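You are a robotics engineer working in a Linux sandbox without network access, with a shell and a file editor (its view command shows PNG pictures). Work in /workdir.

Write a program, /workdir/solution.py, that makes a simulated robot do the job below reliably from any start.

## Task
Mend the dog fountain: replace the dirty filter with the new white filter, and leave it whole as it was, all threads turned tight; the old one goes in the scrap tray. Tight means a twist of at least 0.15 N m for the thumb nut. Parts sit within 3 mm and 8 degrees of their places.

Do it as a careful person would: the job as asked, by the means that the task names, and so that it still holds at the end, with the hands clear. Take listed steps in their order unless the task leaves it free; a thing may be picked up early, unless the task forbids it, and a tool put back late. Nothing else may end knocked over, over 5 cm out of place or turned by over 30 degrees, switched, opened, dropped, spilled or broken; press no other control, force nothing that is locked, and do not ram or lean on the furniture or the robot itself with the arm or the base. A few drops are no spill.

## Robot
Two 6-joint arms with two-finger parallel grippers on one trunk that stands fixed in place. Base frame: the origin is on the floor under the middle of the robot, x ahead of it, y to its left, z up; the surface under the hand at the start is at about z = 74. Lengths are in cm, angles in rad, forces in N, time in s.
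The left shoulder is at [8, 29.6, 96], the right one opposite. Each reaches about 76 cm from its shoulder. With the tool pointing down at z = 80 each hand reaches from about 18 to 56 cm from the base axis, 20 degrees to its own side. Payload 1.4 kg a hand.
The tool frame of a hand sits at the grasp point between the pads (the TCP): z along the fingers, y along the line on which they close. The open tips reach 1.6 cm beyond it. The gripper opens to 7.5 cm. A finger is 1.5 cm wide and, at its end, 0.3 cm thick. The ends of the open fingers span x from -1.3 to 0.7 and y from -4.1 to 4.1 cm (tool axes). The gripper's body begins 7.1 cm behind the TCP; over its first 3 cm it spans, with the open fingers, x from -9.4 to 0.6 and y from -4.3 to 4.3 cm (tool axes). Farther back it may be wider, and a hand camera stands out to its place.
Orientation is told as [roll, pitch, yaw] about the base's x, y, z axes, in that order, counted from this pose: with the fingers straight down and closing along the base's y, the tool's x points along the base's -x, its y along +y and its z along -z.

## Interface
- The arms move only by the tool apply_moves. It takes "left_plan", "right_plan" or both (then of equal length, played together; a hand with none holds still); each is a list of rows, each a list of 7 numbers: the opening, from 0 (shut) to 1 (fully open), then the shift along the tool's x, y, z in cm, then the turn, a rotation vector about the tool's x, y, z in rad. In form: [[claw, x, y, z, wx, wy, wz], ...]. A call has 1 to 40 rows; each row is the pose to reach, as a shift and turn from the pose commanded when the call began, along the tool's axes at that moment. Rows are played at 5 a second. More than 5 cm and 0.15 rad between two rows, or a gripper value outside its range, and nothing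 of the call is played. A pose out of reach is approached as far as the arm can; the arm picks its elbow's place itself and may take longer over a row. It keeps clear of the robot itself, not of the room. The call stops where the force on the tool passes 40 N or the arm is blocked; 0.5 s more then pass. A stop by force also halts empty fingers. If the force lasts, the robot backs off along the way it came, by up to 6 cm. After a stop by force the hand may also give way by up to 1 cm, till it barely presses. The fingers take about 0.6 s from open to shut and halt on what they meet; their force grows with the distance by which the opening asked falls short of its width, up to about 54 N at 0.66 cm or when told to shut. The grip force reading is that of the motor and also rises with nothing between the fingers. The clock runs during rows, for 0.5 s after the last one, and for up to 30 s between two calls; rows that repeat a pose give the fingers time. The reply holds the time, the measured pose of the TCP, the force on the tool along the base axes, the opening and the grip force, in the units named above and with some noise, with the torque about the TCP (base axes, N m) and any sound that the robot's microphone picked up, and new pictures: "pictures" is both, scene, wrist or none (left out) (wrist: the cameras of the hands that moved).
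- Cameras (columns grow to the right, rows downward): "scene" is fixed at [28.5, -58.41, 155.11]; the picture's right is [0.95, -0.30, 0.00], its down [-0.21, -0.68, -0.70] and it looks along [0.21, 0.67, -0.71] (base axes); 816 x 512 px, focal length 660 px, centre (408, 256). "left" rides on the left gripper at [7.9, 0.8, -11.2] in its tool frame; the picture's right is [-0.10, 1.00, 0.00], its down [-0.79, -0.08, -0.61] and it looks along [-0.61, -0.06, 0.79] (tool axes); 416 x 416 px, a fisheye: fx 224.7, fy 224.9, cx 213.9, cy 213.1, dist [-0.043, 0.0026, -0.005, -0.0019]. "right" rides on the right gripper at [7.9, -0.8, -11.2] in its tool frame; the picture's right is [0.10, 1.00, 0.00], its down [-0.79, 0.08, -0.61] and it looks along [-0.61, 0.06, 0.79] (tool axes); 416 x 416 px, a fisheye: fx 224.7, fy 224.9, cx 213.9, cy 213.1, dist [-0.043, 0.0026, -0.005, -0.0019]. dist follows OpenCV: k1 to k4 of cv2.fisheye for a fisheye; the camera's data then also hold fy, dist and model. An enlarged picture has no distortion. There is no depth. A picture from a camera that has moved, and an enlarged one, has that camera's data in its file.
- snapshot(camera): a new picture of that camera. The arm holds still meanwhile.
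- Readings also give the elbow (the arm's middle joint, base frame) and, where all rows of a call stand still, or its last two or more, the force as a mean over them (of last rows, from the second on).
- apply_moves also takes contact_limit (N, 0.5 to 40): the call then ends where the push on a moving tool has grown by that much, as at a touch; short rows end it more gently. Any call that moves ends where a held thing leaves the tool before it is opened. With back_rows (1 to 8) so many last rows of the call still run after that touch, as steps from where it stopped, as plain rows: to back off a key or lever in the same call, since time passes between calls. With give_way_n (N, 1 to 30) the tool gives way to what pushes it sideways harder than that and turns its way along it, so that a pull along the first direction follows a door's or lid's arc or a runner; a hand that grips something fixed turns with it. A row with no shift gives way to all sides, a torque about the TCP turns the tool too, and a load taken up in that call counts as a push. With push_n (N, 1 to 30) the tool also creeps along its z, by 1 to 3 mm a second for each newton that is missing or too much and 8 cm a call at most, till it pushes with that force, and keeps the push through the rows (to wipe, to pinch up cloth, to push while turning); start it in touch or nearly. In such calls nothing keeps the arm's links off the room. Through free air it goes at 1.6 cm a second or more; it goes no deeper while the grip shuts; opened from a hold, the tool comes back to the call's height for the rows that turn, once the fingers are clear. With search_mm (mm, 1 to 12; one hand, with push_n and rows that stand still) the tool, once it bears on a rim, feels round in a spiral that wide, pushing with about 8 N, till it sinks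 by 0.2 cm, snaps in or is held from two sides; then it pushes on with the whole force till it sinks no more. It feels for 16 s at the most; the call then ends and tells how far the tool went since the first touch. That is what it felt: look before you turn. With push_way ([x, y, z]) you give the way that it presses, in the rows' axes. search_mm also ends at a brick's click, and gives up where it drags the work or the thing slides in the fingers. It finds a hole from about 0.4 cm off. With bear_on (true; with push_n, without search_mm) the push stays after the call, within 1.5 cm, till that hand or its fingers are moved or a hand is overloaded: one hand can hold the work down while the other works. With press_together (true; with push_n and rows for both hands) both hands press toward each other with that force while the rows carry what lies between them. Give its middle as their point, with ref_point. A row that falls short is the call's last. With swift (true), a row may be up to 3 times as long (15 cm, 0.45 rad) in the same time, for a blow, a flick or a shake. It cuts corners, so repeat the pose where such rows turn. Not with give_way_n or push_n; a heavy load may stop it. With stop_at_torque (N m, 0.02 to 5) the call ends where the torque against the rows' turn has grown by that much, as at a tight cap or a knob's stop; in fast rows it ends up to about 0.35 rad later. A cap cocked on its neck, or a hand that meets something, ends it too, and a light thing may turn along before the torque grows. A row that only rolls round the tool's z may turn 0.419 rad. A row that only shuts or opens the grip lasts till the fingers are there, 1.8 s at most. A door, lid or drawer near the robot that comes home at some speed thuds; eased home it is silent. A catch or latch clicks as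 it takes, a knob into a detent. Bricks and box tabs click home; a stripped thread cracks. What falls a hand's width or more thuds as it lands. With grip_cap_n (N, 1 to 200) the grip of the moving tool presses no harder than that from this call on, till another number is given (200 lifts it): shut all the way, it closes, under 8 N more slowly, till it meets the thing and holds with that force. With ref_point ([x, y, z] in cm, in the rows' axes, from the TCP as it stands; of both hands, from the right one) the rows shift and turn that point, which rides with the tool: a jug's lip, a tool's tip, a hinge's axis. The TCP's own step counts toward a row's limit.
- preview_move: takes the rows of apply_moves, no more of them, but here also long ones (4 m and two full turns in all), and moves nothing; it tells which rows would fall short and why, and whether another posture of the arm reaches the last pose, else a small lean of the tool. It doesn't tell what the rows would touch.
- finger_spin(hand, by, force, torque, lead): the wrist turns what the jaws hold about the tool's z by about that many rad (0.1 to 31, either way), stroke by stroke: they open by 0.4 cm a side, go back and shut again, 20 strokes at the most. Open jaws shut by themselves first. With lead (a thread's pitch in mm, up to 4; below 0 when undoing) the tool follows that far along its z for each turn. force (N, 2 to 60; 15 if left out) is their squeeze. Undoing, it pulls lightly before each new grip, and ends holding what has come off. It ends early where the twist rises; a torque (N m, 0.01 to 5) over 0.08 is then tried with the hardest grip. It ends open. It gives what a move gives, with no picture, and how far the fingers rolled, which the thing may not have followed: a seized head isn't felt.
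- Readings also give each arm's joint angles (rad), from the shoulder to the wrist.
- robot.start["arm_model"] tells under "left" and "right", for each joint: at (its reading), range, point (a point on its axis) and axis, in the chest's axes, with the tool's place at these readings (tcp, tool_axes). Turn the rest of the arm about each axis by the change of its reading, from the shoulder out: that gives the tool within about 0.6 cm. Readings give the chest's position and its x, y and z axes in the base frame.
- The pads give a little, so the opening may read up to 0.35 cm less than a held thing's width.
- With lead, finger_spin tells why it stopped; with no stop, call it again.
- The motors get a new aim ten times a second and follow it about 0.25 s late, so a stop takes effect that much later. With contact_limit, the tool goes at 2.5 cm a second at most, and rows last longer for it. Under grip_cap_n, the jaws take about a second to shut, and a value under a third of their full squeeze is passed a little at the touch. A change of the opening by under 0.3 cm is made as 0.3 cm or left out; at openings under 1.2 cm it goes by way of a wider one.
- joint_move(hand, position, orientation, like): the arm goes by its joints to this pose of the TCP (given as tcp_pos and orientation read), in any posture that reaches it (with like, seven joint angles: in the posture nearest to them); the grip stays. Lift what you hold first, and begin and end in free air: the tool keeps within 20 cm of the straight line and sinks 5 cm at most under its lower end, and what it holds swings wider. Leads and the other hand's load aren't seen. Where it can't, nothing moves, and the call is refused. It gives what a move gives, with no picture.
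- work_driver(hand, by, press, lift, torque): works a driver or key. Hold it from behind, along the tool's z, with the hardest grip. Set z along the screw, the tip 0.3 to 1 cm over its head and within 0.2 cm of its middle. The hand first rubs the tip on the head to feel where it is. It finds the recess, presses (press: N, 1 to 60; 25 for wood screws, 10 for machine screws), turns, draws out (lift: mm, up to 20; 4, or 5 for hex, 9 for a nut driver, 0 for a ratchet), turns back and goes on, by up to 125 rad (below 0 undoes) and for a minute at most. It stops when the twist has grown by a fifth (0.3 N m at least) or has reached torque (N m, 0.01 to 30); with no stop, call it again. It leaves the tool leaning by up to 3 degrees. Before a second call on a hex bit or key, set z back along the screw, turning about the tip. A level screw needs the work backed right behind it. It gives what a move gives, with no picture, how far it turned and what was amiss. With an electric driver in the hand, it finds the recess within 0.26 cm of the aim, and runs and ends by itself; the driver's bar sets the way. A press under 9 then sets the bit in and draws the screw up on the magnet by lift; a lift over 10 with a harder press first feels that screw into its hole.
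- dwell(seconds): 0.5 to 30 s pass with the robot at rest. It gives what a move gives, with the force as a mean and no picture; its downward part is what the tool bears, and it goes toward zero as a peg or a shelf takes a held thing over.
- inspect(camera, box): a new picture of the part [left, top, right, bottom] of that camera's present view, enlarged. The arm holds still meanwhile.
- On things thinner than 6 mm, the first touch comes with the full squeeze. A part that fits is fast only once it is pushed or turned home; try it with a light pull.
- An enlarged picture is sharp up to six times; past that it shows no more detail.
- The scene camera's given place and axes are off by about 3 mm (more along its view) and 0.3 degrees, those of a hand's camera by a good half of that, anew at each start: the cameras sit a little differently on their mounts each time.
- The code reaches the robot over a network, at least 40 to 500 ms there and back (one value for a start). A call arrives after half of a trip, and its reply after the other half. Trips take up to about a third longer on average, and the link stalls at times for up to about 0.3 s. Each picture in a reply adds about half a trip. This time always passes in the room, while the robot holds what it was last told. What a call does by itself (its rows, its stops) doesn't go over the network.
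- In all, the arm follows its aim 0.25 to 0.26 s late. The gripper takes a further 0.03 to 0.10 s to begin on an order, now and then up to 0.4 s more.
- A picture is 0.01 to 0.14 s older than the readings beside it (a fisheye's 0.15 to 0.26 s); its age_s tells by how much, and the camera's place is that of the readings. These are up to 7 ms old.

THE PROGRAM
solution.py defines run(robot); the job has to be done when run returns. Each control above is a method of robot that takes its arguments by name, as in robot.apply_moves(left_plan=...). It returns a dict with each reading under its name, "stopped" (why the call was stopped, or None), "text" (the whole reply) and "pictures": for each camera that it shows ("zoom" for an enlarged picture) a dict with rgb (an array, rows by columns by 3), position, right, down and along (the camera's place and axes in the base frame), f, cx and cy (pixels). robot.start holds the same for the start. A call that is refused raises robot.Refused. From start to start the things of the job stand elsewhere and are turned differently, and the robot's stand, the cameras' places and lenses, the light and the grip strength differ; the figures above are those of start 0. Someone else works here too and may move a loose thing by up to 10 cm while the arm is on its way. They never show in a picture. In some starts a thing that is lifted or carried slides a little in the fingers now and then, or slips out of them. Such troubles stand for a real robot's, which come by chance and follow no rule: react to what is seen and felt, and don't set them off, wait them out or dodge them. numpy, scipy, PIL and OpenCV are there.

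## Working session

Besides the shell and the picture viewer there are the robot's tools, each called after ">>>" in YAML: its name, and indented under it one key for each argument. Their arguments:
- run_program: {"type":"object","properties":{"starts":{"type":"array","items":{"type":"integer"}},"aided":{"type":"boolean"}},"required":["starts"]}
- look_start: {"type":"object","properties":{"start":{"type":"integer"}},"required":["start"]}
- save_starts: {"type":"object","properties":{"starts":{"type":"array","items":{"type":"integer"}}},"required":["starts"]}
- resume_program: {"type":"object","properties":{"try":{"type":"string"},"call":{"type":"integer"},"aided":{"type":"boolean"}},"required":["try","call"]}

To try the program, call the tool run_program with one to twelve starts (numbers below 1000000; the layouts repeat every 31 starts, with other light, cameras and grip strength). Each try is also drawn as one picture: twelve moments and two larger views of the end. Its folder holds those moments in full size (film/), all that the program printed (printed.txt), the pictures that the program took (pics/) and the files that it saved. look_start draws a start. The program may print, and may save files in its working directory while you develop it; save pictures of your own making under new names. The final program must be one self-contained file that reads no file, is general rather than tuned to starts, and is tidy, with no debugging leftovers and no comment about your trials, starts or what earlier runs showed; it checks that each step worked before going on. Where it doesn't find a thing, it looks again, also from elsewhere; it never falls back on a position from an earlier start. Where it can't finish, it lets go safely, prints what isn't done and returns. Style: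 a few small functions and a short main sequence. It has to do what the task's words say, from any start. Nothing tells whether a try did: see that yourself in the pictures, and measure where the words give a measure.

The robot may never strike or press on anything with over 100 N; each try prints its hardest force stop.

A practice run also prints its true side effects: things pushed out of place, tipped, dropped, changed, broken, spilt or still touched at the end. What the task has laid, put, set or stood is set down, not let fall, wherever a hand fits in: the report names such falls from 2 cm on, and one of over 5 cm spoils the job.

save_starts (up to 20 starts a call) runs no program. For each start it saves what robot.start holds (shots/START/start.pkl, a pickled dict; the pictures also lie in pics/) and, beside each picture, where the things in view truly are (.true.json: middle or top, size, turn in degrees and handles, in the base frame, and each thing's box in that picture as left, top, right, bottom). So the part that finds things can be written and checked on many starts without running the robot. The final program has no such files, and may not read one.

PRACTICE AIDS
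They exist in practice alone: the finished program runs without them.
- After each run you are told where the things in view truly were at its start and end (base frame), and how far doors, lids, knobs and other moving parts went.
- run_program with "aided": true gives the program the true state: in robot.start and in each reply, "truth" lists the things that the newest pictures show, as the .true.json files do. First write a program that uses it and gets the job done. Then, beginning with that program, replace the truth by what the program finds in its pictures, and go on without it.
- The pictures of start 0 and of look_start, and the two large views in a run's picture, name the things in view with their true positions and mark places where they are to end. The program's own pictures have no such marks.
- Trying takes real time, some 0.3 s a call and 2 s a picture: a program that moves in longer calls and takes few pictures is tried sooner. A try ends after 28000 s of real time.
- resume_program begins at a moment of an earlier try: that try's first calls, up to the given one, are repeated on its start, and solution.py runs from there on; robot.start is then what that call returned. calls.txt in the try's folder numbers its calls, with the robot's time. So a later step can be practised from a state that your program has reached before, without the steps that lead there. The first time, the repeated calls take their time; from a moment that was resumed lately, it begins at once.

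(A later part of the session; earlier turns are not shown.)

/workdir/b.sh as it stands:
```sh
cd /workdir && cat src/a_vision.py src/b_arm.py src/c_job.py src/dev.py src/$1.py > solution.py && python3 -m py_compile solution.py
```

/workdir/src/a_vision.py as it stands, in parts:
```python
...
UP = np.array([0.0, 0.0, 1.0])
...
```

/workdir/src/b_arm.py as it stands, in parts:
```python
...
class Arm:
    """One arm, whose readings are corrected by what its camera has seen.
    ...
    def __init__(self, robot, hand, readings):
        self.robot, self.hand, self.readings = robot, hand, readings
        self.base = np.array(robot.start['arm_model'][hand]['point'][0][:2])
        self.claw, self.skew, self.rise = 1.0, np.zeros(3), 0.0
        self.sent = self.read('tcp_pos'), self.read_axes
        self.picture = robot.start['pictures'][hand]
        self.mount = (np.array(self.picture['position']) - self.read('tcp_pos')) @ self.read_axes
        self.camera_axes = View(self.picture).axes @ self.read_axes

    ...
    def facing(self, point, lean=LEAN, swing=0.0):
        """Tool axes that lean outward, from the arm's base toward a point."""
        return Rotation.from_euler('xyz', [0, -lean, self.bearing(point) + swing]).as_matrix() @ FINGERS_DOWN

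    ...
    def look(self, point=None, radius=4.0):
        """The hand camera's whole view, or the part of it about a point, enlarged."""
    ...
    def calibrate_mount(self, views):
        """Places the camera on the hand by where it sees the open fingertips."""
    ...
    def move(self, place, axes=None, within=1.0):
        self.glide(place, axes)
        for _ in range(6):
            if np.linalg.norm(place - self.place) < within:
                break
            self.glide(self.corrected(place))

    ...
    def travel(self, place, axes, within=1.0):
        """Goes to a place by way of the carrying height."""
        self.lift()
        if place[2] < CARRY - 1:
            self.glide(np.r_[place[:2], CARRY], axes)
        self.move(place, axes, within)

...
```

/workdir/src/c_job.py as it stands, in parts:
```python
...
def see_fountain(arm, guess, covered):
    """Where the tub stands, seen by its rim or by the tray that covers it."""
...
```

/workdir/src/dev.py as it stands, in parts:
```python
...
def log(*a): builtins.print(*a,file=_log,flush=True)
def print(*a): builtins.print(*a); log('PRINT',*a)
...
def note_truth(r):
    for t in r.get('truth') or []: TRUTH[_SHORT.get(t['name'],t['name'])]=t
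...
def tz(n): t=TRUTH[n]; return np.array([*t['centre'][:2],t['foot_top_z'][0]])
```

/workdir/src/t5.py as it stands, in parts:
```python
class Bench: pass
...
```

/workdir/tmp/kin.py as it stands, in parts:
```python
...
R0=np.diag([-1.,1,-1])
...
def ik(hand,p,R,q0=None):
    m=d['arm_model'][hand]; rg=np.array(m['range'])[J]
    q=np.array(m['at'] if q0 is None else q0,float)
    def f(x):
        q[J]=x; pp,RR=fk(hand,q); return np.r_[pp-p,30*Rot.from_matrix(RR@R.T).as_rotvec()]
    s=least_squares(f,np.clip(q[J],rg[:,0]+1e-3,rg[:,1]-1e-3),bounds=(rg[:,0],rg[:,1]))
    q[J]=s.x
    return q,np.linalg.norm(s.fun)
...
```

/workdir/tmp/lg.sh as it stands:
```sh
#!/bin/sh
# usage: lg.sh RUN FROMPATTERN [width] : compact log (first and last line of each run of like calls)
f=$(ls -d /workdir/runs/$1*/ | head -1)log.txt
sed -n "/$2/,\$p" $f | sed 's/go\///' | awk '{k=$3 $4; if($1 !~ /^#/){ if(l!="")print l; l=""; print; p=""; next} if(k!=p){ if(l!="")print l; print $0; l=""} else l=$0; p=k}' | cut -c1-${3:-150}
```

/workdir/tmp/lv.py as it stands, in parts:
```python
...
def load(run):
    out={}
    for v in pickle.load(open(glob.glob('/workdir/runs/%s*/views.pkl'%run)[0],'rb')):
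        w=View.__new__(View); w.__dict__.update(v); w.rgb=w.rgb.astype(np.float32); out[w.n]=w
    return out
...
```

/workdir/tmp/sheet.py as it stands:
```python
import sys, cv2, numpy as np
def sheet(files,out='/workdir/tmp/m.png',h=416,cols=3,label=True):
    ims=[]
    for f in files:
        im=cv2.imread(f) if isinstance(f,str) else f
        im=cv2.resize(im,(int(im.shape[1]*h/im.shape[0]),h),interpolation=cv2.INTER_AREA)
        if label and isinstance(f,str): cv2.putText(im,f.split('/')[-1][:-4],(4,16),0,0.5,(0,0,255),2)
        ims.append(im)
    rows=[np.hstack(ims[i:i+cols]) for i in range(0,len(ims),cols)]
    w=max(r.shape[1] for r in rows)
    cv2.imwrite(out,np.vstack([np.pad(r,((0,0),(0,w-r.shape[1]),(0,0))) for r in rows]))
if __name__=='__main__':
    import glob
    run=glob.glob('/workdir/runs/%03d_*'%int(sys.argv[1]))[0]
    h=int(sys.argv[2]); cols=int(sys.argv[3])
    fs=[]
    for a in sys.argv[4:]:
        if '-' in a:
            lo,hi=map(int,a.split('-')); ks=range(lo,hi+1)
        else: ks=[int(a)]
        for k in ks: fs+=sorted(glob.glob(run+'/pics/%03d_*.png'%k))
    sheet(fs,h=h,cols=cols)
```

```bash
cd /workdir/tmp; ./lg.sh 021 'PICK white' 150 | grep -v -E "set_claw|stroke/swing|tighten_nut/stroke \[|tighten_nut \[" | cut -c1-170 | head -120
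```

```text
PICK white filter [34.37 -6.8  74.  ]
  #357 t490 l pick/grip/move [34.32 -6.65 78.83] [  0.3 -24.7 -52.9] F [ 0.  -1.2  2. ] Tz 0.07 w 6.43  
  #358 t491 l pick/grip/move [34.31 -6.65 78.62] [  0.3 -24.7 -52.9] F [-3.5  3.4  1.2] Tz 0.07 w 6.43  
  #363 t494 l pick/grip/lower [34.33 -6.71 78.12] [  0.3 -24.6 -52.9] F [-3.3  3.7  0.9] Tz 0.02 w 6.43  
  #367 t499 l pick/grip/lower [34.34 -6.89 76.35] [  0.3 -25.  -53. ] F [0.6 0.4 2. ] Tz 0.07 w 6.43  
  #371 t506 l pick/lift [34.45 -6.84 91.24] [  0.1 -25.  -53.2] F [ 1.2 -0.5 -2.6] Tz 0.01 w 4.81  
  #372 t510 l put_on/travel/move [50.83 19.76 91.19] [ -0.1 -25.5 -12.6] F [-7.1  1.8 -1.3] Tz 0.01 w 4.81  
HELD white filter Pose(foot=array([50.8 , 19.74, 88.89]), axis=array([-0.01,  0.01,  1.  ])) (Pose(foot=array([50.3 , 19.75, 89.24]), axis=array([-0.0
  #377 t514 l put_on/move [50.59 19.83 89.78] [ -0.1 -24.7 -12.6] F [-0.9 -0.3  1. ] Tz 0.04 w 4.81  
  #379 t516 l put_on/move [50.66 19.72 89.54] [ -0.1 -24.6 -12.6] F [-6.5  0.8 -1.8] Tz 0.03 w 4.81  
OVER 0 tub [50.1, 19.5] z74.0 y-125 t0 | nut [33.3, 22.3] z74.0 y106 t0 | new [49.6, 19.7] z87.5 y102 t1 | tray [58.7, 42.3] z74.0 y-100 t0 | spout [3
  #384 t519 l put_on/lower [50.81 19.73 89.44] [ -0.1 -24.7 -12.6] F [-2.5  1.5  0. ] Tz 0.06 w 4.81  
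  #391 t526 l put_on/lower [51.06 19.59 87.86] [ -0.1 -25.8 -12.7] F [ 1.2 -0.8  1.1] Tz 0.04 w 4.81  
  #392 t530 l put_on [51.08 19.5  82.08] [ -0.2 -25.8 -12.7] F [ 0.3 -0.6  1.4] Tz 0.0 w 4.81  
  #393 t531 l put_on/lower [51.08 19.57 81.78] [ -0.2 -25.8 -12.6] F [ 1.1 -0.6  3.3] Tz 0.06 w 4.81  
  #403 t542 l put_on/lower [51.07 19.59 79.56] [ -0.3 -26.2 -12.6] F [ 0.9 -0.1  7.5] Tz 0.05 w 4.81  
SEAT white filter -0.341147718174446
  #404 t542 l release [51.07 19.55 79.58] [ -0.3 -26.2 -12.7] F [-0.5 -0.3  4.9] Tz 0.01 w 4.81  
  #406 t547 l pick/lift [50.78 19.68 91.25] [ -0.2 -25.1 -12.7] F [ 0.2 -1.  -2. ] Tz 0.0 w 6.4  
  #408 t551 l pick/travel [34.11 22.39 91.56] [ -0.3 -24.8 -15. ] F [ 3.6 -0.2  0.4] Tz 0.0 w 4.9  
  #409 t553 l pick/travel/move [33.86 22.44 86.17] [ -0.3 -24.5 -15. ] F [-0.2  0.6  2.3] Tz -0.02 w 4.9  
  #412 t556 l pick/move [33.76 22.39 78.5 ] [ -0.3 -24.4 -15.1] F [-0.2  1.2  2.6] Tz 0.05 w 4.9  
PICK thumb nut [33.8  22.33 74.  ]
  #416 t560 l pick/grip/move [33.66 22.47 77.08] [ -0.3 -24.5 -15. ] F [0.  0.9 2.1] Tz 0.01 w 4.9  
  #421 t563 l pick/grip/lower [33.67 22.37 76.9 ] [ -0.3 -24.5 -15.1] F [-1.   1.2  2.1] Tz 0.02 w 4.9  
  #430 t572 l pick/grip/lower [33.85 22.34 75.16] [ -0.2 -24.5 -15.1] F [-1.6  0.4 10.8] Tz 0.03 w 4.9  
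  #431 t574 l pick/grip/move [33.94 22.3  75.34] [ -0.2 -24.9 -15.2] F [ 2.5 -1.  -3.5] Tz -0.03 w 4.9  
  #435 t581 l pick/lift [33.85 22.36 91.39] [ -0.2 -25.1 -15.2] F [-0.2 -1.3 -2. ] Tz -0.02 w 3.25  
  #436 t584 l put_on/travel/move [50.9  19.6  91.15] [ -0.1 -25.6 -13. ] F [-6.5  1.  -1.5] Tz 0.01 w 3.25  
HELD thumb nut Pose(foot=array([50.85, 19.61, 89.8 ]), axis=array([-0.01, -0.  ,  1.  ])) (Pose(foot=array([51.01, 19.47, 89.68]), axis=array([-0.05, 
  #441 t588 l put_on/move [50.6  19.74 88.88] [ -0.  -24.7 -12.9] F [-0.1 -0.2  1.5] Tz 0.04 w 3.24  
  #442 t589 l put_on/move [50.7  19.72 88.76] [ -0.1 -24.8 -12.9] F [-1.   0.2  1.5] Tz 0.01 w 3.24  
OVER 0 tub [50.1, 19.5] z74.0 y-125 t0 | nut [49.9, 19.5] z87.3 y106 t1 | new [50.0, 19.5] z77.6 y102 t0 | tray [58.7, 42.3] z74.0 y-100 t0 | spout [3
  #447 t592 l put_on/lower [50.77 19.72 88.54] [ -0.1 -24.9 -12.9] F [ 0.6 -0.1  2.2] Tz 0.04 w 3.24  
  #454 t599 l put_on/lower [50.82 19.73 86.92] [  0.1 -24.9 -12.9] F [-0.2 -0.7  2.6] Tz 0.01 w 3.24  
  #455 t601 l put_on [50.8  19.77 84.6 ] [  0.1 -24.9 -12.8] F [-0.2 -0.1  2.1] Tz 0.0 w 3.23  
  #456 t602 l put_on/lower [50.77 19.73 84.41] [  0.1 -24.9 -12.9] F [ 0.3 -0.4  1.8] Tz 0.01 w 3.23  
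  #462 t608 l put_on/lower [50.85 19.72 83.07] [  0.4 -25.1 -13.4] F [ 1.1 -2.   9.6] Tz 0.05 w 3.21  
SEAT thumb nut 1.1074012937806206
  #463 t609 l release [50.87 19.7  83.11] [  0.4 -25.1 -13.4] F [-5.1  1.   4.1] Tz 0.04 w 3.21  
  #466 t614 l straddle_nut/travel/lift [51.04 19.85 91.25] [  0.2 -24.9 -13.2] F [ 0.1  0.3 -2.5] Tz 0.0 w 4.41  
  #467 t615 l tighten_nut/straddle_nut/travel [50.98 19.8  91.41] [  0.2 -25.  -13.2] F [ 6.3 -1.  -0.5] Tz 0.01 w 4.41  
  #468 t617 l straddle_nut/travel/move [50.54 19.86 85.76] [  0.2 -24.8 -13.2] F [0.4 0.5 2.6] Tz -0.03 w 4.41  
  #469 t619 l tighten_nut/straddle_nut/move [50.55 19.82 83.92] [  0.1   0.4 -13.1] F [ 7.6 -1.7 -1.9] Tz 0.01 w 4.41  
  #473 t622 l tighten_nut/straddle_nut/move [50.49 19.76 83.53] [ -0.2   0.6 -13.1] F [ 7.8 -0.4  0.3] Tz 0.0 w 4.41  ['left hand out of reach, approa
   JOINTS [ 0.22  1.24  0.    0.45  1.54  1.56 -0.01] ["left joints allow a turn about the tool's z of: [2.094, -2.094]"]
  #474 t623 l tighten_nut/straddle_nut/move [50.38 19.81 83.46] [ -0.2   1.1 -13.1] F [ 1.8 -0.4 -2.7] Tz -0.03 w 4.41  ['left hand out of reach, appr
   JOINTS [ 0.22  1.25  0.    0.42  1.56  1.56 -0.01] ["left joints allow a turn about the tool's z of: [2.094, -2.094]"]
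  #475 t624 l tighten_nut/straddle_nut/move [50.68 19.66 83.81] [ -0.2   0.1 -13.2] F [-0.7  0.3 -2.3] Tz -0.01 w 4.41  
  #476 t625 l tighten_nut/straddle_nut/move [50.68 19.66 83.82] [ -0.2   0.1 -13.2] F [-0.4  0.8 -1.6] Tz -0.01 w 4.41  ['left hand out of reach, appr
   JOINTS [ 0.23  1.24  0.    0.43  1.54  1.57 -0.01] ["left joints allow a turn about the tool's z of: [2.094, -2.094]"]
  #477 t626 l tighten_nut/straddle_nut/move [50.7  19.62 83.85] [ -0.2   0.1 -13.3] F [ 2.8 -0.4 -1.4] Tz -0.02 w 4.41  
  #488 t636 l tighten_nut/straddle_nut/move [51.02 19.38 83.85] [ -0.5  -0.7 -13.5] F [0.4 0.5 0.4] Tz -0.04 w 4.41  
  #489 t637 l tighten_nut/straddle_nut/lower [50.95 19.41 83.75] [ -0.5  -0.7 -13.4] F [-6.8  2.1 -0.7] Tz 0.0 w 4.41  
  #501 t650 l tighten_nut/straddle_nut/lower [50.85 19.37 81.38] [ -0.2  -0.6 -13.5] F [ 6.  -2.  10.8] Tz -0.07 w 4.39  
TOUCH [50.85 19.37 81.38]
  #502 t650 l tighten_nut/straddle_nut/move [50.68 19.64 81.41] [ -0.3  -1.8 -13.2] F [-7.4  0.6  4.9] Tz -0.02 w 4.39  
  #508 t657 l tighten_nut/straddle_nut/move [51.12 19.38 81.78] [ -0.3  -1.  -13.4] F [-9.   2.3 -0.3] Tz -0.02 w 4.41  
tub [50.7, 19.2] z73.9 y-124 t1 | nut [50.7, 19.2] z81.7 y-92 t1 | old [48.1, -15.6] z74.4 y-154 t0 | new [50.6, 19.3] z77.7 y156 t1
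tub [50.7, 18.8] z74.0 y-121 t0 | nut [50.7, 18.8] z81.6 y119 t0 | old [48.1, -15.6] z74.4 y-154 t0 | new [50.8, 18.9] z77.6 y-160 t0
tub [50.6, 18.8] z74.0 y-121 t0 | nut [50.6, 18.8] z81.5 y-16 t0 | old [48.1, -15.6] z74.4 y-154 t0 | new [50.7, 18.9] z77.6 y-121 t0
tub [50.7, 18.8] z74.0 y-121 t0 | nut [50.7, 18.8] z81.4 y-154 t0 | old [48.1, -15.6] z74.4 y-154 t0 | new [50.8, 18.8] z77.6 y-65 t0
tub [50.7, 18.9] z74.0 y-121 t0 | nut [50.7, 18.9] z81.4 y75 t0 | old [48.1, -15.6] z74.4 y-154 t0 | new [50.8, 18.9] z77.6 y-10 t0
tub [50.7, 18.8] z74.0 y-121 t0 | nut [50.7, 18.8] z81.3 y-82 t0 | old [48.1, -15.6] z74.4 y-154 t0 | new [50.7, 18.9] z77.6 y27 t0
tub [50.6, 18.8] z74.0 y-121 t0 | nut [50.6, 18.8] z81.2 y122 t0 | old [48.1, -15.6] z74.4 y-154 t0 | new [50.7, 18.8] z77.6 y77 t0
tub [50.7, 18.8] z74.0 y-121 t0 | nut [50.7, 18.8] z81.1 y-42 t0 | old [48.1, -15.6] z74.4 y-154 t0 | new [50.7, 18.9] z77.6 y130 t0
tub [50.7, 18.8] z74.0 y-121 t0 | nut [50.7, 18.8] z81.0 y165 t0 | old [48.1, -15.6] z74.4 y-154 t0 | new [50.8, 18.9] z77.6 y178 t0
tub [50.6, 18.8] z74.0 y-121 t0 | nut [50.6, 18.8] z80.9 y21 t0 | old [48.1, -15.6] z74.4 y-154 t0 | new [50.7, 18.9] z77.6 y-143 t0
tub [50.6, 18.9] z74.0 y-120 t0 | nut [50.6, 18.9] z80.9 y-131 t0 | old [48.1, -15.6] z74.4 y-154 t0 | new [50.7, 19.0] z77.6 y-118 t0
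tub [50.6, 18.9] z74.0 y-120 t0 | nut [50.6, 18.9] z80.8 y79 t0 | old [48.1, -15.6] z74.4 y-154 t0 | new [50.7, 19.0] z77.6 y-75 t0
tub [50.6, 18.9] z74.0 y-120 t0 | nut [50.6, 18.9] z80.7 y-84 t0 | old [48.1, -15.6] z74.4 y-154 t0 | new [50.7, 18.9] z77.6 y-28 t0
tub [50.8, 19.0] z74.0 y-121 t0 | nut [50.8, 19.0] z80.6 y125 t0 | old [48.1, -15.6] z74.4 y-154 t0 | new [50.9, 19.0] z77.6 y25 t0
tub [50.9, 18.8] z74.0 y-125 t0 | nut [50.9, 18.8] z80.6 y101 t0 | old [48.1, -15.6] z74.4 y-154 t0 | new [51.0, 18.8] z77.6 y70 t0
  #628 t871 l tighten_nut/lower [50.98 18.94 81.95] [-1.1 -0.3  9.2] F [ 7.3 -1.7 11.6] Tz -0.13 w 3.4  
  #630 t873 l tighten_nut/lower [50.93 18.95 81.85] [-1.1 -0.5  9.6] F [ 5.9 -0.7 18. ] Tz -0.11 w 3.4  
  #631 t874 l tighten_nut/roll [50.89 18.81 81.83] [-1.  -0.3  9.1] F [-3.2  1.3 15.6] Tz 0.1 w 3.4  
tub [50.9, 18.8] z74.0 y-125 t0 | nut [50.9, 18.8] z80.6 y101 t0 | old [48.1, -15.6] z74.4 y-154 t0 | new [51.0, 18.8] z77.6 y71 t0
  #634 t876 l tighten_nut/roll [50.9  18.81 81.83] [-1.  -0.3  7.2] F [-2.4  1.3 16.2] Tz 0.18 w 3.4  
tub [50.9, 18.8] z74.0 y-125 t0 | nut [50.9, 18.8] z80.6 y99 t0 | old [48.1, -15.6] z74.4 y-154 t0 | new [51.0, 18.8] z77.6 y70 t0
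  #637 t879 l tighten_nut/roll [50.85 18.82 81.83] [-1.1 -0.4  5.4] F [ 4.9 -0.7 18.6] Tz 0.23 w 3.4  
tub [50.9, 18.8] z74.0 y-125 t0 | nut [50.9, 18.8] z80.6 y98 t0 | old [48.1, -15.6] z74.4 y-154 t0 | new [51.0, 18.8] z77.6 y70 t0
  #640 t881 l tighten_nut/roll [50.86 18.81 81.84] [-1.1 -0.4  3.4] F [ 5.8  0.1 19. ] Tz 0.27 w 3.4  
tub [50.9, 18.8] z74.0 y-125 t0 | nut [50.9, 18.8] z80.6 y96 t0 | old [48.1, -15.6] z74.4 y-154 t0 | new [50.9, 18.8] z77.6 y70 t0
  #643 t884 l tighten_nut/roll [50.95 18.8  81.91] [-1.2 -0.5  1.3] F [ 6.  -0.1 20.3] Tz 0.32 w 3.4  
tub [50.9, 18.8] z74.0 y-125 t0 | nut [50.9, 18.8] z80.6 y94 t0 | old [48.1, -15.6] z74.4 y-154 t0 | new [50.9, 18.8] z77.6 y70 t0
  #646 t886 l tighten_nut/roll [50.88 18.81 81.83] [-1.1 -0.6 -0.7] F [-3.1  1.8 16.2] Tz 0.46 w 3.4  
tub [50.9, 18.8] z74.0 y-125 t0 | nut [50.9, 18.8] z80.6 y92 t0 | old [48.1, -15.6] z74.4 y-154 t0 | new [50.9, 18.8] z77.6 y70 t0
  #649 t888 l tighten_nut/roll [50.86 18.82 81.83] [-1.  -0.5 -2.1] F [ 4.9 -1.9 17.9] Tz 0.48 w 3.4  
tub [50.9, 18.8] z74.0 y-125 t0 | nut [50.9, 18.8] z80.6 y91 t0 | old [48.1, -15.6] z74.4 y-154 t0 | new [50.9, 18.8] z77.6 y70 t0
  #652 t890 l tighten_nut/roll [50.85 18.83 81.83] [-0.9 -0.5 -4.4] F [ 5.1 -1.3 19.7] Tz 0.54 w 3.4  
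tub [50.9, 18.8] z74.0 y-125 t0 | nut [50.9, 18.8] z80.6 y90 t0 | old [48.1, -15.6] z74.4 y-154 t0 | new [50.9, 18.8] z77.6 y69 t0
  #657 t895 l tighten_nut/swing [50.92 18.94 82.  ] [-0.6  0.6 -7.6] F [-1.8  0.5 -0.2] Tz 0.05 w 6.5  ['left hand out of reach, approached as far as 
   JOINTS [0.23 1.28 0.   0.42 1.51 1.56 0.1 ] ["left joints allow a turn about the tool's z of: [2.094, -1.92]"]
  #658 t896 l tighten_nut/leave_nut/move [49.91 19.36 83.9 ] [-0.6  1.4 -7.7] F [ 2.   0.  -2.4] Tz 0.02 w 6.5  
  #659 t897 l tighten_nut/leave_nut/move [50.11 19.32 84.1 ] [-0.7  0.9 -7.7] F [ 0.2 -0.9 -2.8] Tz 0.03 w 6.5  ['left hand out of reach, approached a
   JOINTS [0.23 1.19 0.   0.51 1.51 1.56 0.09] ["left joints allow a turn about the tool's z of: [2.094, -1.92]"]
  #660 t898 l tighten_nut/leave_nut/move [50.16 19.31 84.33] [-0.7  0.8 -7.7] F [ 2.3 -1.  -1.6] Tz 0.04 w 6.5  
  #667 t906 l tighten_nut/leave_nut/move [50.39 19.32 85.37] [ -0.7 -24.9  -8. ] F [-5.9  1.3 -0.8] Tz -0.02 w 6.5  
  #668 t908 l lift [50.44 19.27 90.22] [ -0.7 -24.5  -8.1] F [-0.5  0.4 -2.1] Tz -0.07 w 6.5  
  #672 t914 l pick/travel [55.68 42.79 90.61] [  0.  -25.1  18.2] F [1.7 0.7 1. ] Tz 0.0 w 4.69  
  #673 t916 l pick/travel/move [55.38 42.76 85.2 ] [  0.1 -24.4  18.2] F [ 0.  -0.4  1.6] Tz 0.03 w 4.69  
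  #679 t922 l pick/travel/move [56.46 42.13 85.79] [ -0.1 -25.2  17.7] F [-6.8 -0.9 -1.2] Tz -0.04 w 4.69  
  #682 t925 l pick/move [55.38 42.74 79.58] [ -0.  -24.3  18.5] F [ 0.6 -0.4  0.8] Tz 0.01 w 4.69  
  #688 t931 l pick/move [56.44 42.22 80.08] [ -0.1 -24.9  17.7] F [ 1.3  0.7 -0.6] Tz -0.05 w 4.69  
PICK drinking tray [59.34 42.15 74.  ]
  #692 t935 l pick/grip/move [55.42 42.79 78.41] [ -0.1 -24.4  18.5] F [0.1 0.4 1.8] Tz 0.05 w 4.69  
  #698 t941 l pick/grip/move [56.47 42.28 78.79] [ -0.1 -24.9  17.8] F [-4.1 -0.3  0.1] Tz -0.02 w 4.69  
  #703 t944 l pick/grip/lower [56.31 42.16 78.58] [ -0.1 -24.7  17.7] F [-0.8 -0.1  2. ] Tz -0.02 w 4.69  
  #706 t947 l pick/grip/lower [56.23 42.16 77.08] [ -0.  -24.4  17.7] F [-1.1 -0.8  2.3] Tz -0.02 w 4.69  
```

```bash
cd /workdir/tmp; cat > q.py <<'E'
from lv import *
ims=[]
for s in (0,3,5,8,12,17,21,24,29,33):
    st=pickle.load(open('../shots/%d/start.pkl'%s,'rb'))
    for c in ('left','right'):
        im=st['pictures'][c]['rgb'][:,:,::-1].copy(); cv2.putText(im,'%d %s'%(s,c),(4,16),0,0.5,(0,0,255),2); ims.append(im)
sheet(ims,h=320,cols=5)
E
python3 q.py; cat lay.py | head -30
```

```text
import json,glob,numpy as np,cv2
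def layout(s):
    T={}
    for f in glob.glob('/workdir/shots/%d/pics/*.true.json'%s):
        for t in json.load(open(f))['things']: T[t['name']]=t
    return T
if __name__=='__main__':
    tiles=[]
    for s in range(31):
        T=layout(s); k=2.0
        im=np.full((170,250,3),255,np.uint8)
        P=lambda p:(int((75-p[1])*k),int((95-p[0])*k))
        for b in ((6,30),(6,-30)): cv2.circle(im,P(b),int(54*k),(200,200,200),1)
        col={'fountain tub':(255,0,0),'white filter':(0,160,0),'china owl':(0,80,160),'china duck':(0,200,255)}
        for n,c in col.items():
            if n in T: cv2.circle(im,P(T[n]['centre']),int(T[n]['size'][0]/2*k),c,-1)
        for n in ('scrap tray','fountain leaflet'):
            if n in T:
                t=T[n]; a=np.radians(t['yaw']); R=np.array([[np.cos(a),-np.sin(a)],[np.sin(a),np.cos(a)]])
                pts=[P(np.array(t['centre'][:2])+R@(np.array(q)*t['size'][:2]/2)) for q in ((1,1),(1,-1),(-1,-1),(-1,1))]
                cv2.polylines(im,[np.array(pts)],True,(0,0,0),1)
        cv2.putText(im,str(s),(2,14),0,0.5,(0,0,255),1); cv2.rectangle(im,(0,0),(249,169),(0,0,0),1)
        tiles.append(im)
        c=np.array(T['fountain tub']['centre'][:2]); w=(c-[6,-30]); d=np.linalg.norm(w); w/=d
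        o=np.array(T['china owl']['centre'][:2]) if 'china owl' in T else np.array([np.nan]*2)
        print(s,c,'dL %.0f dR %.0f'%(np.linalg.norm(c-[6,30]),d),'owl',o,'along %.0f side %.0f'%((c-o)@w,np.cross(np.r_[w,0],np.r_[o-c,0])[2]),'new',T.get('white filter',{}).get('centre'),'scrap',T.get('scrap',{}).get('top'),'card',T.get('fountain leaflet',{}).get('centre'))
    tiles+=[np.full_like(tiles[0],255)]*5
    cv2.imwrite('/workdir/tmp/m.png',np.vstack([np.hstack(tiles[i:i+6]) for i in range(0,36,6)]))
```

View /workdir/tmp/m.png

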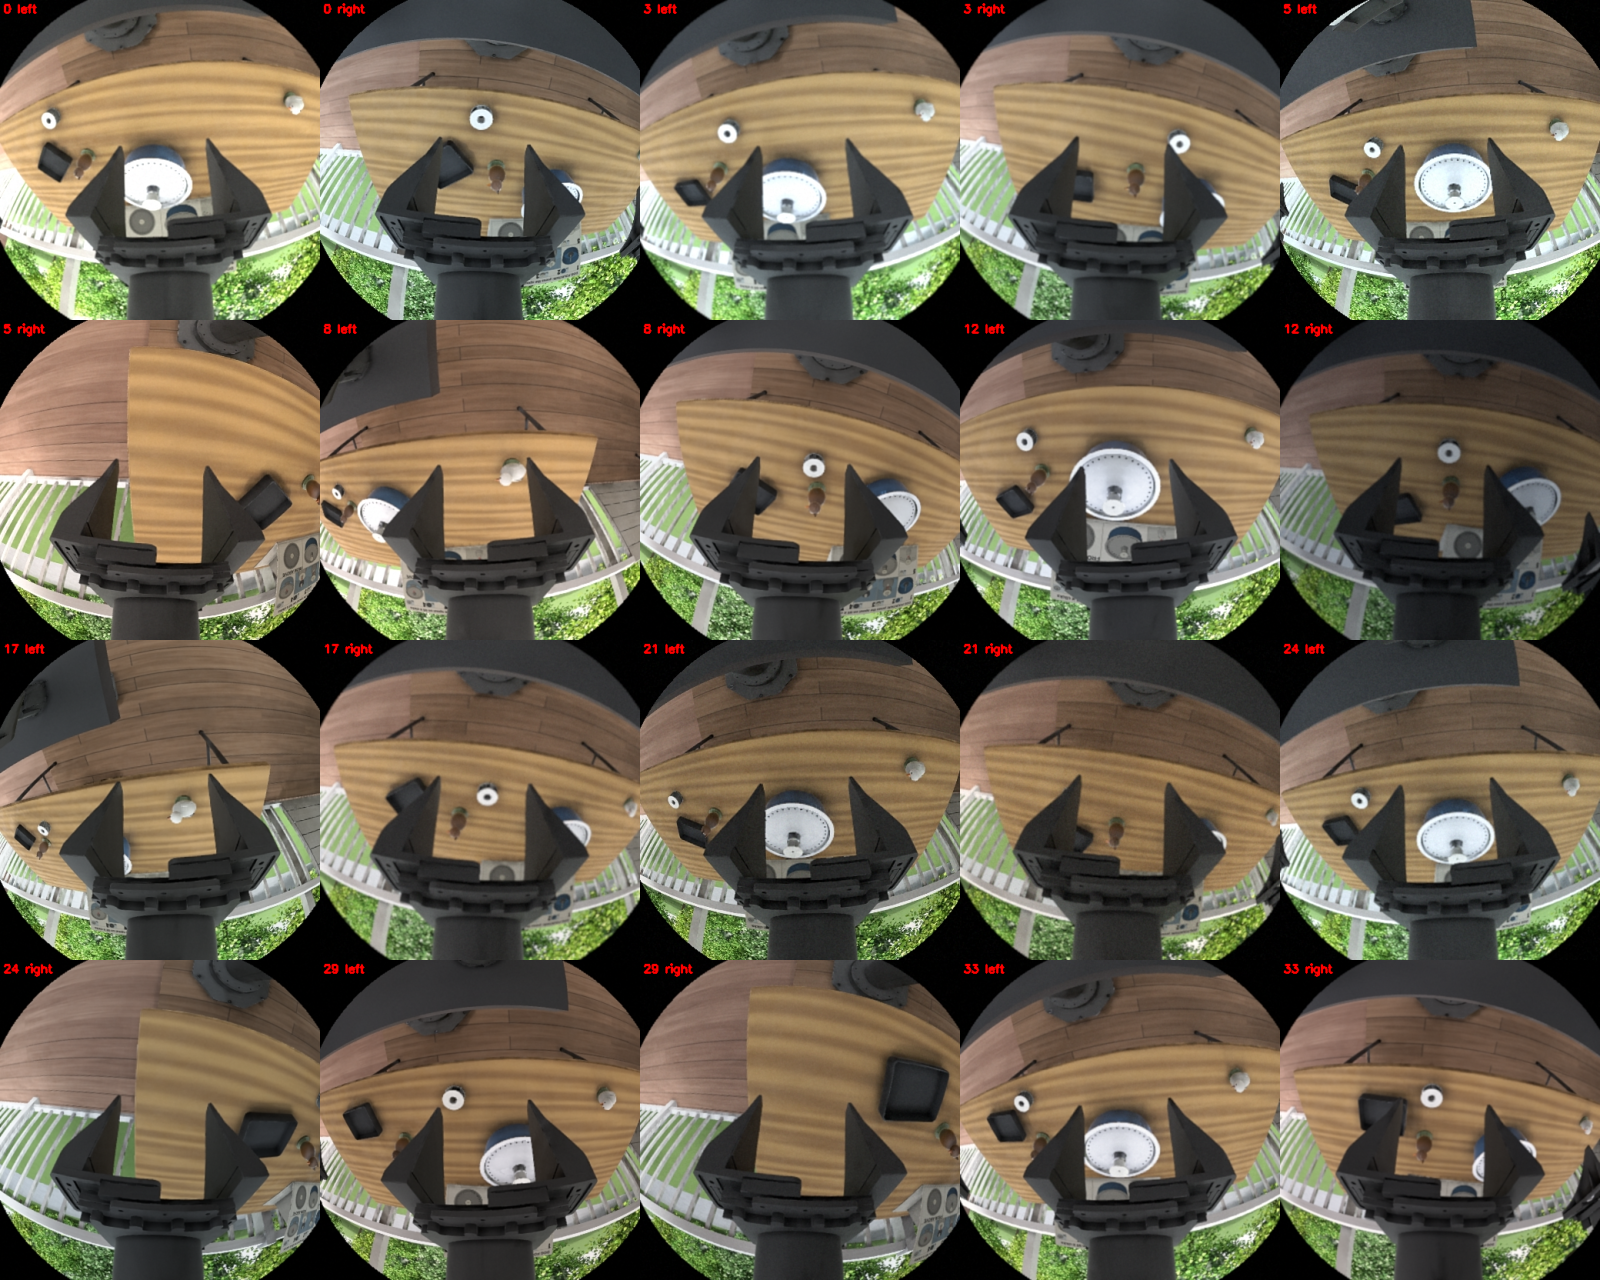

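```bash
cd /workdir/tmp; cat kin.py; cat > q.py <<'E'
from lv import *
seen=set()
for s in range(40):
    st=pickle.load(open('../shots/%d/start.pkl'%s,'rb'))
    print(s,*[np.round(st[k]).astype(int) if 'pos' in k else np.round(np.degrees(st[k])).astype(int) for k in('left_tcp_pos','left_orientation','right_tcp_pos','right_orientation')],st['left_grip_width'],st['right_grip_width']) if s<31 else 0
E
python3 q.py
```

```text
import pickle, numpy as np
from scipy.spatial.transform import Rotation as Rot
from scipy.optimize import least_squares
d=pickle.load(open('/workdir/shots/0/start.pkl','rb'))
R0=np.diag([-1.,1,-1])
def fk(hand,q,m=None):
    m=m or d['arm_model'][hand]
    p=np.array(m['tcp']); R=np.array(m['tool_axes']).T
    for j in (6,5,4,3,1,0):
        a=np.array(m['axis'][j]); a=a/np.linalg.norm(a); r=Rot.from_rotvec(a*(q[j]-m['at'][j])).as_matrix(); c=np.array(m['point'][j])
        p=c+r@(p-c); R=r@R
    return p+[0,0,96],R
J=[0,1,3,4,5,6]
def ik(hand,p,R,q0=None):
    m=d['arm_model'][hand]; rg=np.array(m['range'])[J]
    q=np.array(m['at'] if q0 is None else q0,float)
    def f(x):
        q[J]=x; pp,RR=fk(hand,q); return np.r_[pp-p,30*Rot.from_matrix(RR@R.T).as_rotvec()]
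    s=least_squares(f,np.clip(q[J],rg[:,0]+1e-3,rg[:,1]-1e-3),bounds=(rg[:,0],rg[:,1]))
    q[J]=s.x
    return q,np.linalg.norm(s.fun)
if __name__=='__main__':
    np.set_printoptions(precision=2,suppress=True)
    for z in (76,80,83,86,90,95,100):
        out=[]
        for tilt in (0,10,20,30,45):
          for yaw in ((0,45,90,115) if tilt==0 else (0,)):
            R=Rot.from_euler('xyz',[0,-tilt,yaw],degrees=True).as_matrix()@R0
            rs=[r for r in np.arange(44,72,0.5) if ik('left',np.array([6+r,30,z]),R)[1]<0.05]
            out.append((tilt,yaw,max(rs) if rs else None))
        print(z,[(a,b,float(c) if c else c) for a,b,c in out])
0 [ 31  25 100] [ 0  0 -1] [ 26  -7 100] [1 0 0] 7.5 7.5
1 [ 33  22 100] [ 0 -1 -1] [ 27  -4 101] [1 0 0] 7.5 7.5
2 [ 32  23 100] [-1  0 -1] [ 27  -3 101] [0 0 1] 7.5 7.5
3 [ 30  26 100] [ 0  0 -1] [ 27  -6 101] [1 0 1] 7.52 7.52
4 [ 33  22 100] [ 0 -1 -1] [ 27  -6 100] [1 0 1] 7.51 7.51
5 [ 25  38 103] [ 1  0 -1] [ 40 -30  88] [0 0 1] 7.5 7.5
6 [ 31  25 100] [ 0 -1 -1] [ 27  -4 100] [1 0 1] 7.51 7.51
7 [ 28  18 100] [ 0  0 -1] [ 27  -5 100] [1 0 1] 7.5 7.5
8 [ 22  50 100] [1 0 1] [ 27  -5 101] [0 0 0] 7.5 7.5
9 [ 31  31 100] [ 0 -1 -1] [ 27  -3 101] [1 0 1] 7.49 7.49
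10 [ 23  49 100] [1 0 1] [ 26  -7 100] [1 0 1] 7.49 7.49
11 [ 32  24 100] [ 0 -1 -1] [ 27  -6 100] [1 0 1] 7.5 7.5
12 [ 32  22 100] [-1  0 -1] [ 27  -2 101] [1 0 1] 7.5 7.5
13 [ 30  26 100] [ 0 -1 -1] [ 27  -2 101] [1 0 1] 7.5 7.5
14 [ 32  44 100] [1 0 1] [ 40 -30  88] [0 0 1] 7.49 7.49
15 [ 30  26 100] [ 0  0 -1] [ 27  -1 100] [ 0 -1  0] 7.51 7.51
16 [ 29  26 100] [-1  0 -1] [ 27  -1 101] [1 0 1] 7.5 7.5
17 [ 21  51 100] [0 0 1] [ 27  -1 101] [1 0 1] 7.51 7.51
18 [ 24  48 100] [0 0 1] [ 26  -7 100] [1 0 1] 7.51 7.51
19 [ 26  21 103] [ 0 -1 -1] [ 27  -4 100] [0 0 0] 7.49 7.49
20 [ 30  26 100] [-1  0  0] [ 40 -30  88] [ 1 -1  1] 7.5 7.5
21 [ 31  24 100] [ 0  0 -1] [ 27  -7 100] [0 0 1] 7.5 7.5
22 [ 28  28 100] [ 0 -1  0] [ 40 -30  88] [0 0 1] 7.52 7.52
23 [ 32  24 100] [ 0 -1 -1] [ 26  -7 100] [1 0 1] 7.5 7.5
24 [ 25  31 100] [0 0 0] [ 40 -30  88] [0 0 0] 7.5 7.5
25 [ 31  24 100] [ 0  0 -1] [ 27  -3 101] [1 0 1] 7.51 7.51
26 [ 20  52 100] [0 0 1] [ 27  -3 101] [0 0 0] 7.51 7.51
27 [ 30  25 100] [ 0  0 -1] [ 27  -7 100] [0 0 1] 7.5 7.5
28 [ 34  28 100] [-1  0 -1] [ 40 -30  88] [ 0 -1  1] 7.51 7.51
29 [ 26  30 100] [ 0  0 -1] [ 40 -30  88] [0 0 1] 7.49 7.49
30 [ 32  24 100] [-1  0 -1] [ 27  -2 101] [1 0 1] 7.5 7.5
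```

```bash
cd /workdir/tmp; python3 lay.py > /dev/null
```

```text
(no output)
```

View /workdir/tmp/m.png

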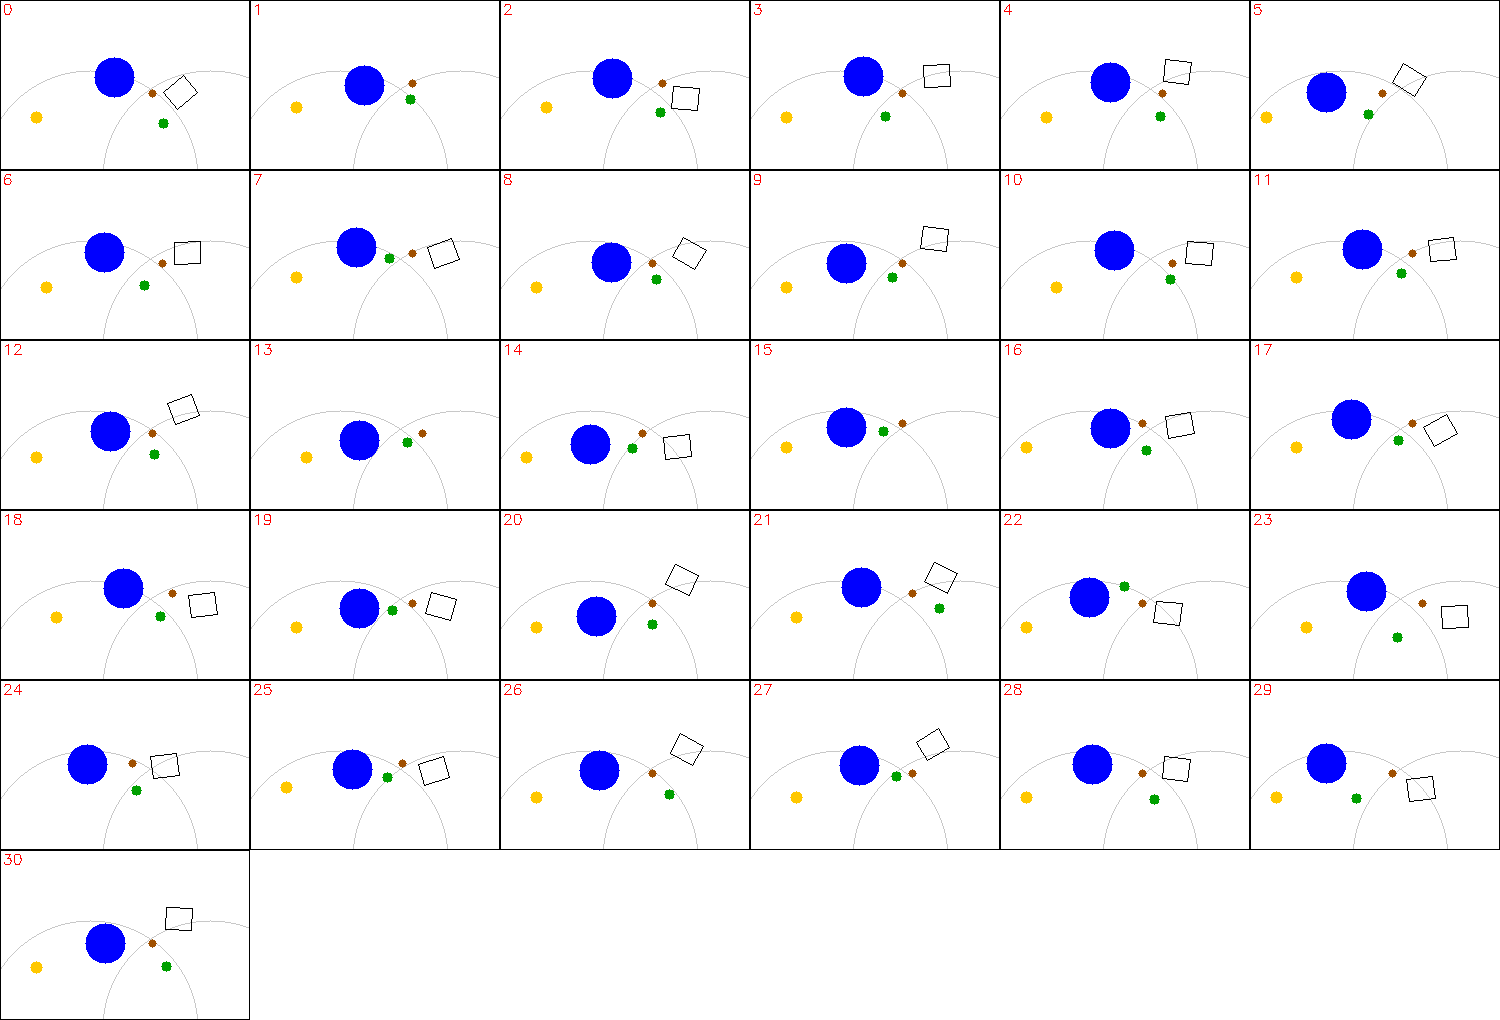

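```bash
cd /workdir/tmp; cat > q.py <<'E'
from kin import *
np.set_printoptions(precision=2,suppress=True)
for z in (100,106,112,118):
  for lean in (20,25,30,35):
    R=Rot.from_euler('xyz',[0,-lean,0],degrees=True).as_matrix()@R0
    rs=[r for r in np.arange(10,66,2) if ik('left',np.array([6+r,30,z]),R)[1]<0.05]
    print(z,lean,min(rs) if rs else None,max(rs) if rs else None,end=' | ')
  print()
for p,yaw in (((34,55,110),10),((34,25,110),0),((34,-5,110),-25)):
    R=Rot.from_euler('xyz',[0,-25,yaw],degrees=True).as_matrix()@R0
    print(p,ik('left',np.array(p),R))
for lean,r,z in ((45,40,77),(45,30,77),(25,22,76),(25,26,76),(25,20,92)):
    R=Rot.from_euler('xyz',[0,-lean,0],degrees=True).as_matrix()@R0
    print(lean,r,z,ik('left',np.array([6+r,30,z]),R))
for sw in (0,20,40,60):
    R=Rot.from_euler('xyz',[0,-25,sw],degrees=True).as_matrix()@R0
    print(sw,[max(r for r in np.arange(40,66,0.5) if ik('left',np.array([6+r,30,z]),R)[1]<0.05) for z in (78,88,92)])
E
python3 q.py
cd ..; cat > src/t6.py <<'E'
def go(robot):
    note_truth(robot.start)
    rd=dict(robot.start); b=Bench(); L=b.left=Arm(robot,'left',rd); R=b.right=Arm(robot,'right',rd)
    p=np.array([26.,-36,100]); R.travel(p,R.facing(p),3)
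    p=np.array([33.,25,108]); L.move(p,L.facing(p),3); views=[L.look()]
    c=tz('tub'); ax=L.facing(c)
    L.move(c+20*UP,ax); L.calibrate_mount(views+[L.look()])
    see_fountain(L,c,True); log('SKEW',np.degrees(L.skew),L.rise)
    for y,sw in ((52,-0.5),(25,0),(-2,0.5)):
        p=np.array([33.,y,110]); L.move(p,L.facing(p,swing=sw),3); L.look()
E
sh b.sh t6
```

```text
100 20 10 48 | 100 25 10 50 | 100 30 10 54 | 100 35 10 56 | 
106 20 12 42 | 106 25 10 46 | 106 30 10 48 | 106 35 10 52 | 
112 20 None None | 112 25 20 38 | 112 30 16 42 | 112 35 12 46 | 
118 20 None None | 118 25 None None | 118 30 None None | 118 35 24 34 | 
(34, 55, 110) (array([-0.77,  0.33,  0.  ,  0.94,  1.5 ,  1.33, -0.56]), np.float64(2.640442639674794e-14))
(34, 25, 110) (array([ 0.2 , -0.08,  0.  ,  1.43,  1.37,  1.65,  0.18]), np.float64(9.283314067606539e-14))
(34, -5, 110) (array([0.93, 0.62, 0.  , 0.56, 1.54, 1.77, 0.44]), np.float64(1.7549885301163015))
45 40 77 (array([ 0.  ,  0.48,  0.  ,  2.41, -0.54,  1.57,  0.  ]), np.float64(6.691910481896886e-12))
45 30 77 (array([ 0.  ,  0.28,  0.  ,  2.83, -0.75,  1.57,  0.  ]), np.float64(2.0699940588473818e-14))
25 22 76 (array([ 0.  ,  0.1 ,  0.  ,  2.82, -0.22,  1.57,  0.  ]), np.float64(5.476472599990072e-15))
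25 26 76 (array([ 0.  ,  0.22,  0.  ,  2.66, -0.18,  1.57,  0.  ]), np.float64(1.3288472473740804e-14))
25 20 92 (array([ 0.  , -0.52,  0.  ,  2.46,  0.77,  1.57,  0.  ]), np.float64(8.461667289318276e-15))
0 [np.float64(59.5), np.float64(57.0), np.float64(55.5)]
20 [np.float64(59.0), np.float64(57.0), np.float64(55.5)]
40 [np.float64(58.0), np.float64(55.5), np.float64(54.0)]
60 [np.float64(56.0), np.float64(54.0), np.float64(52.5)]
```

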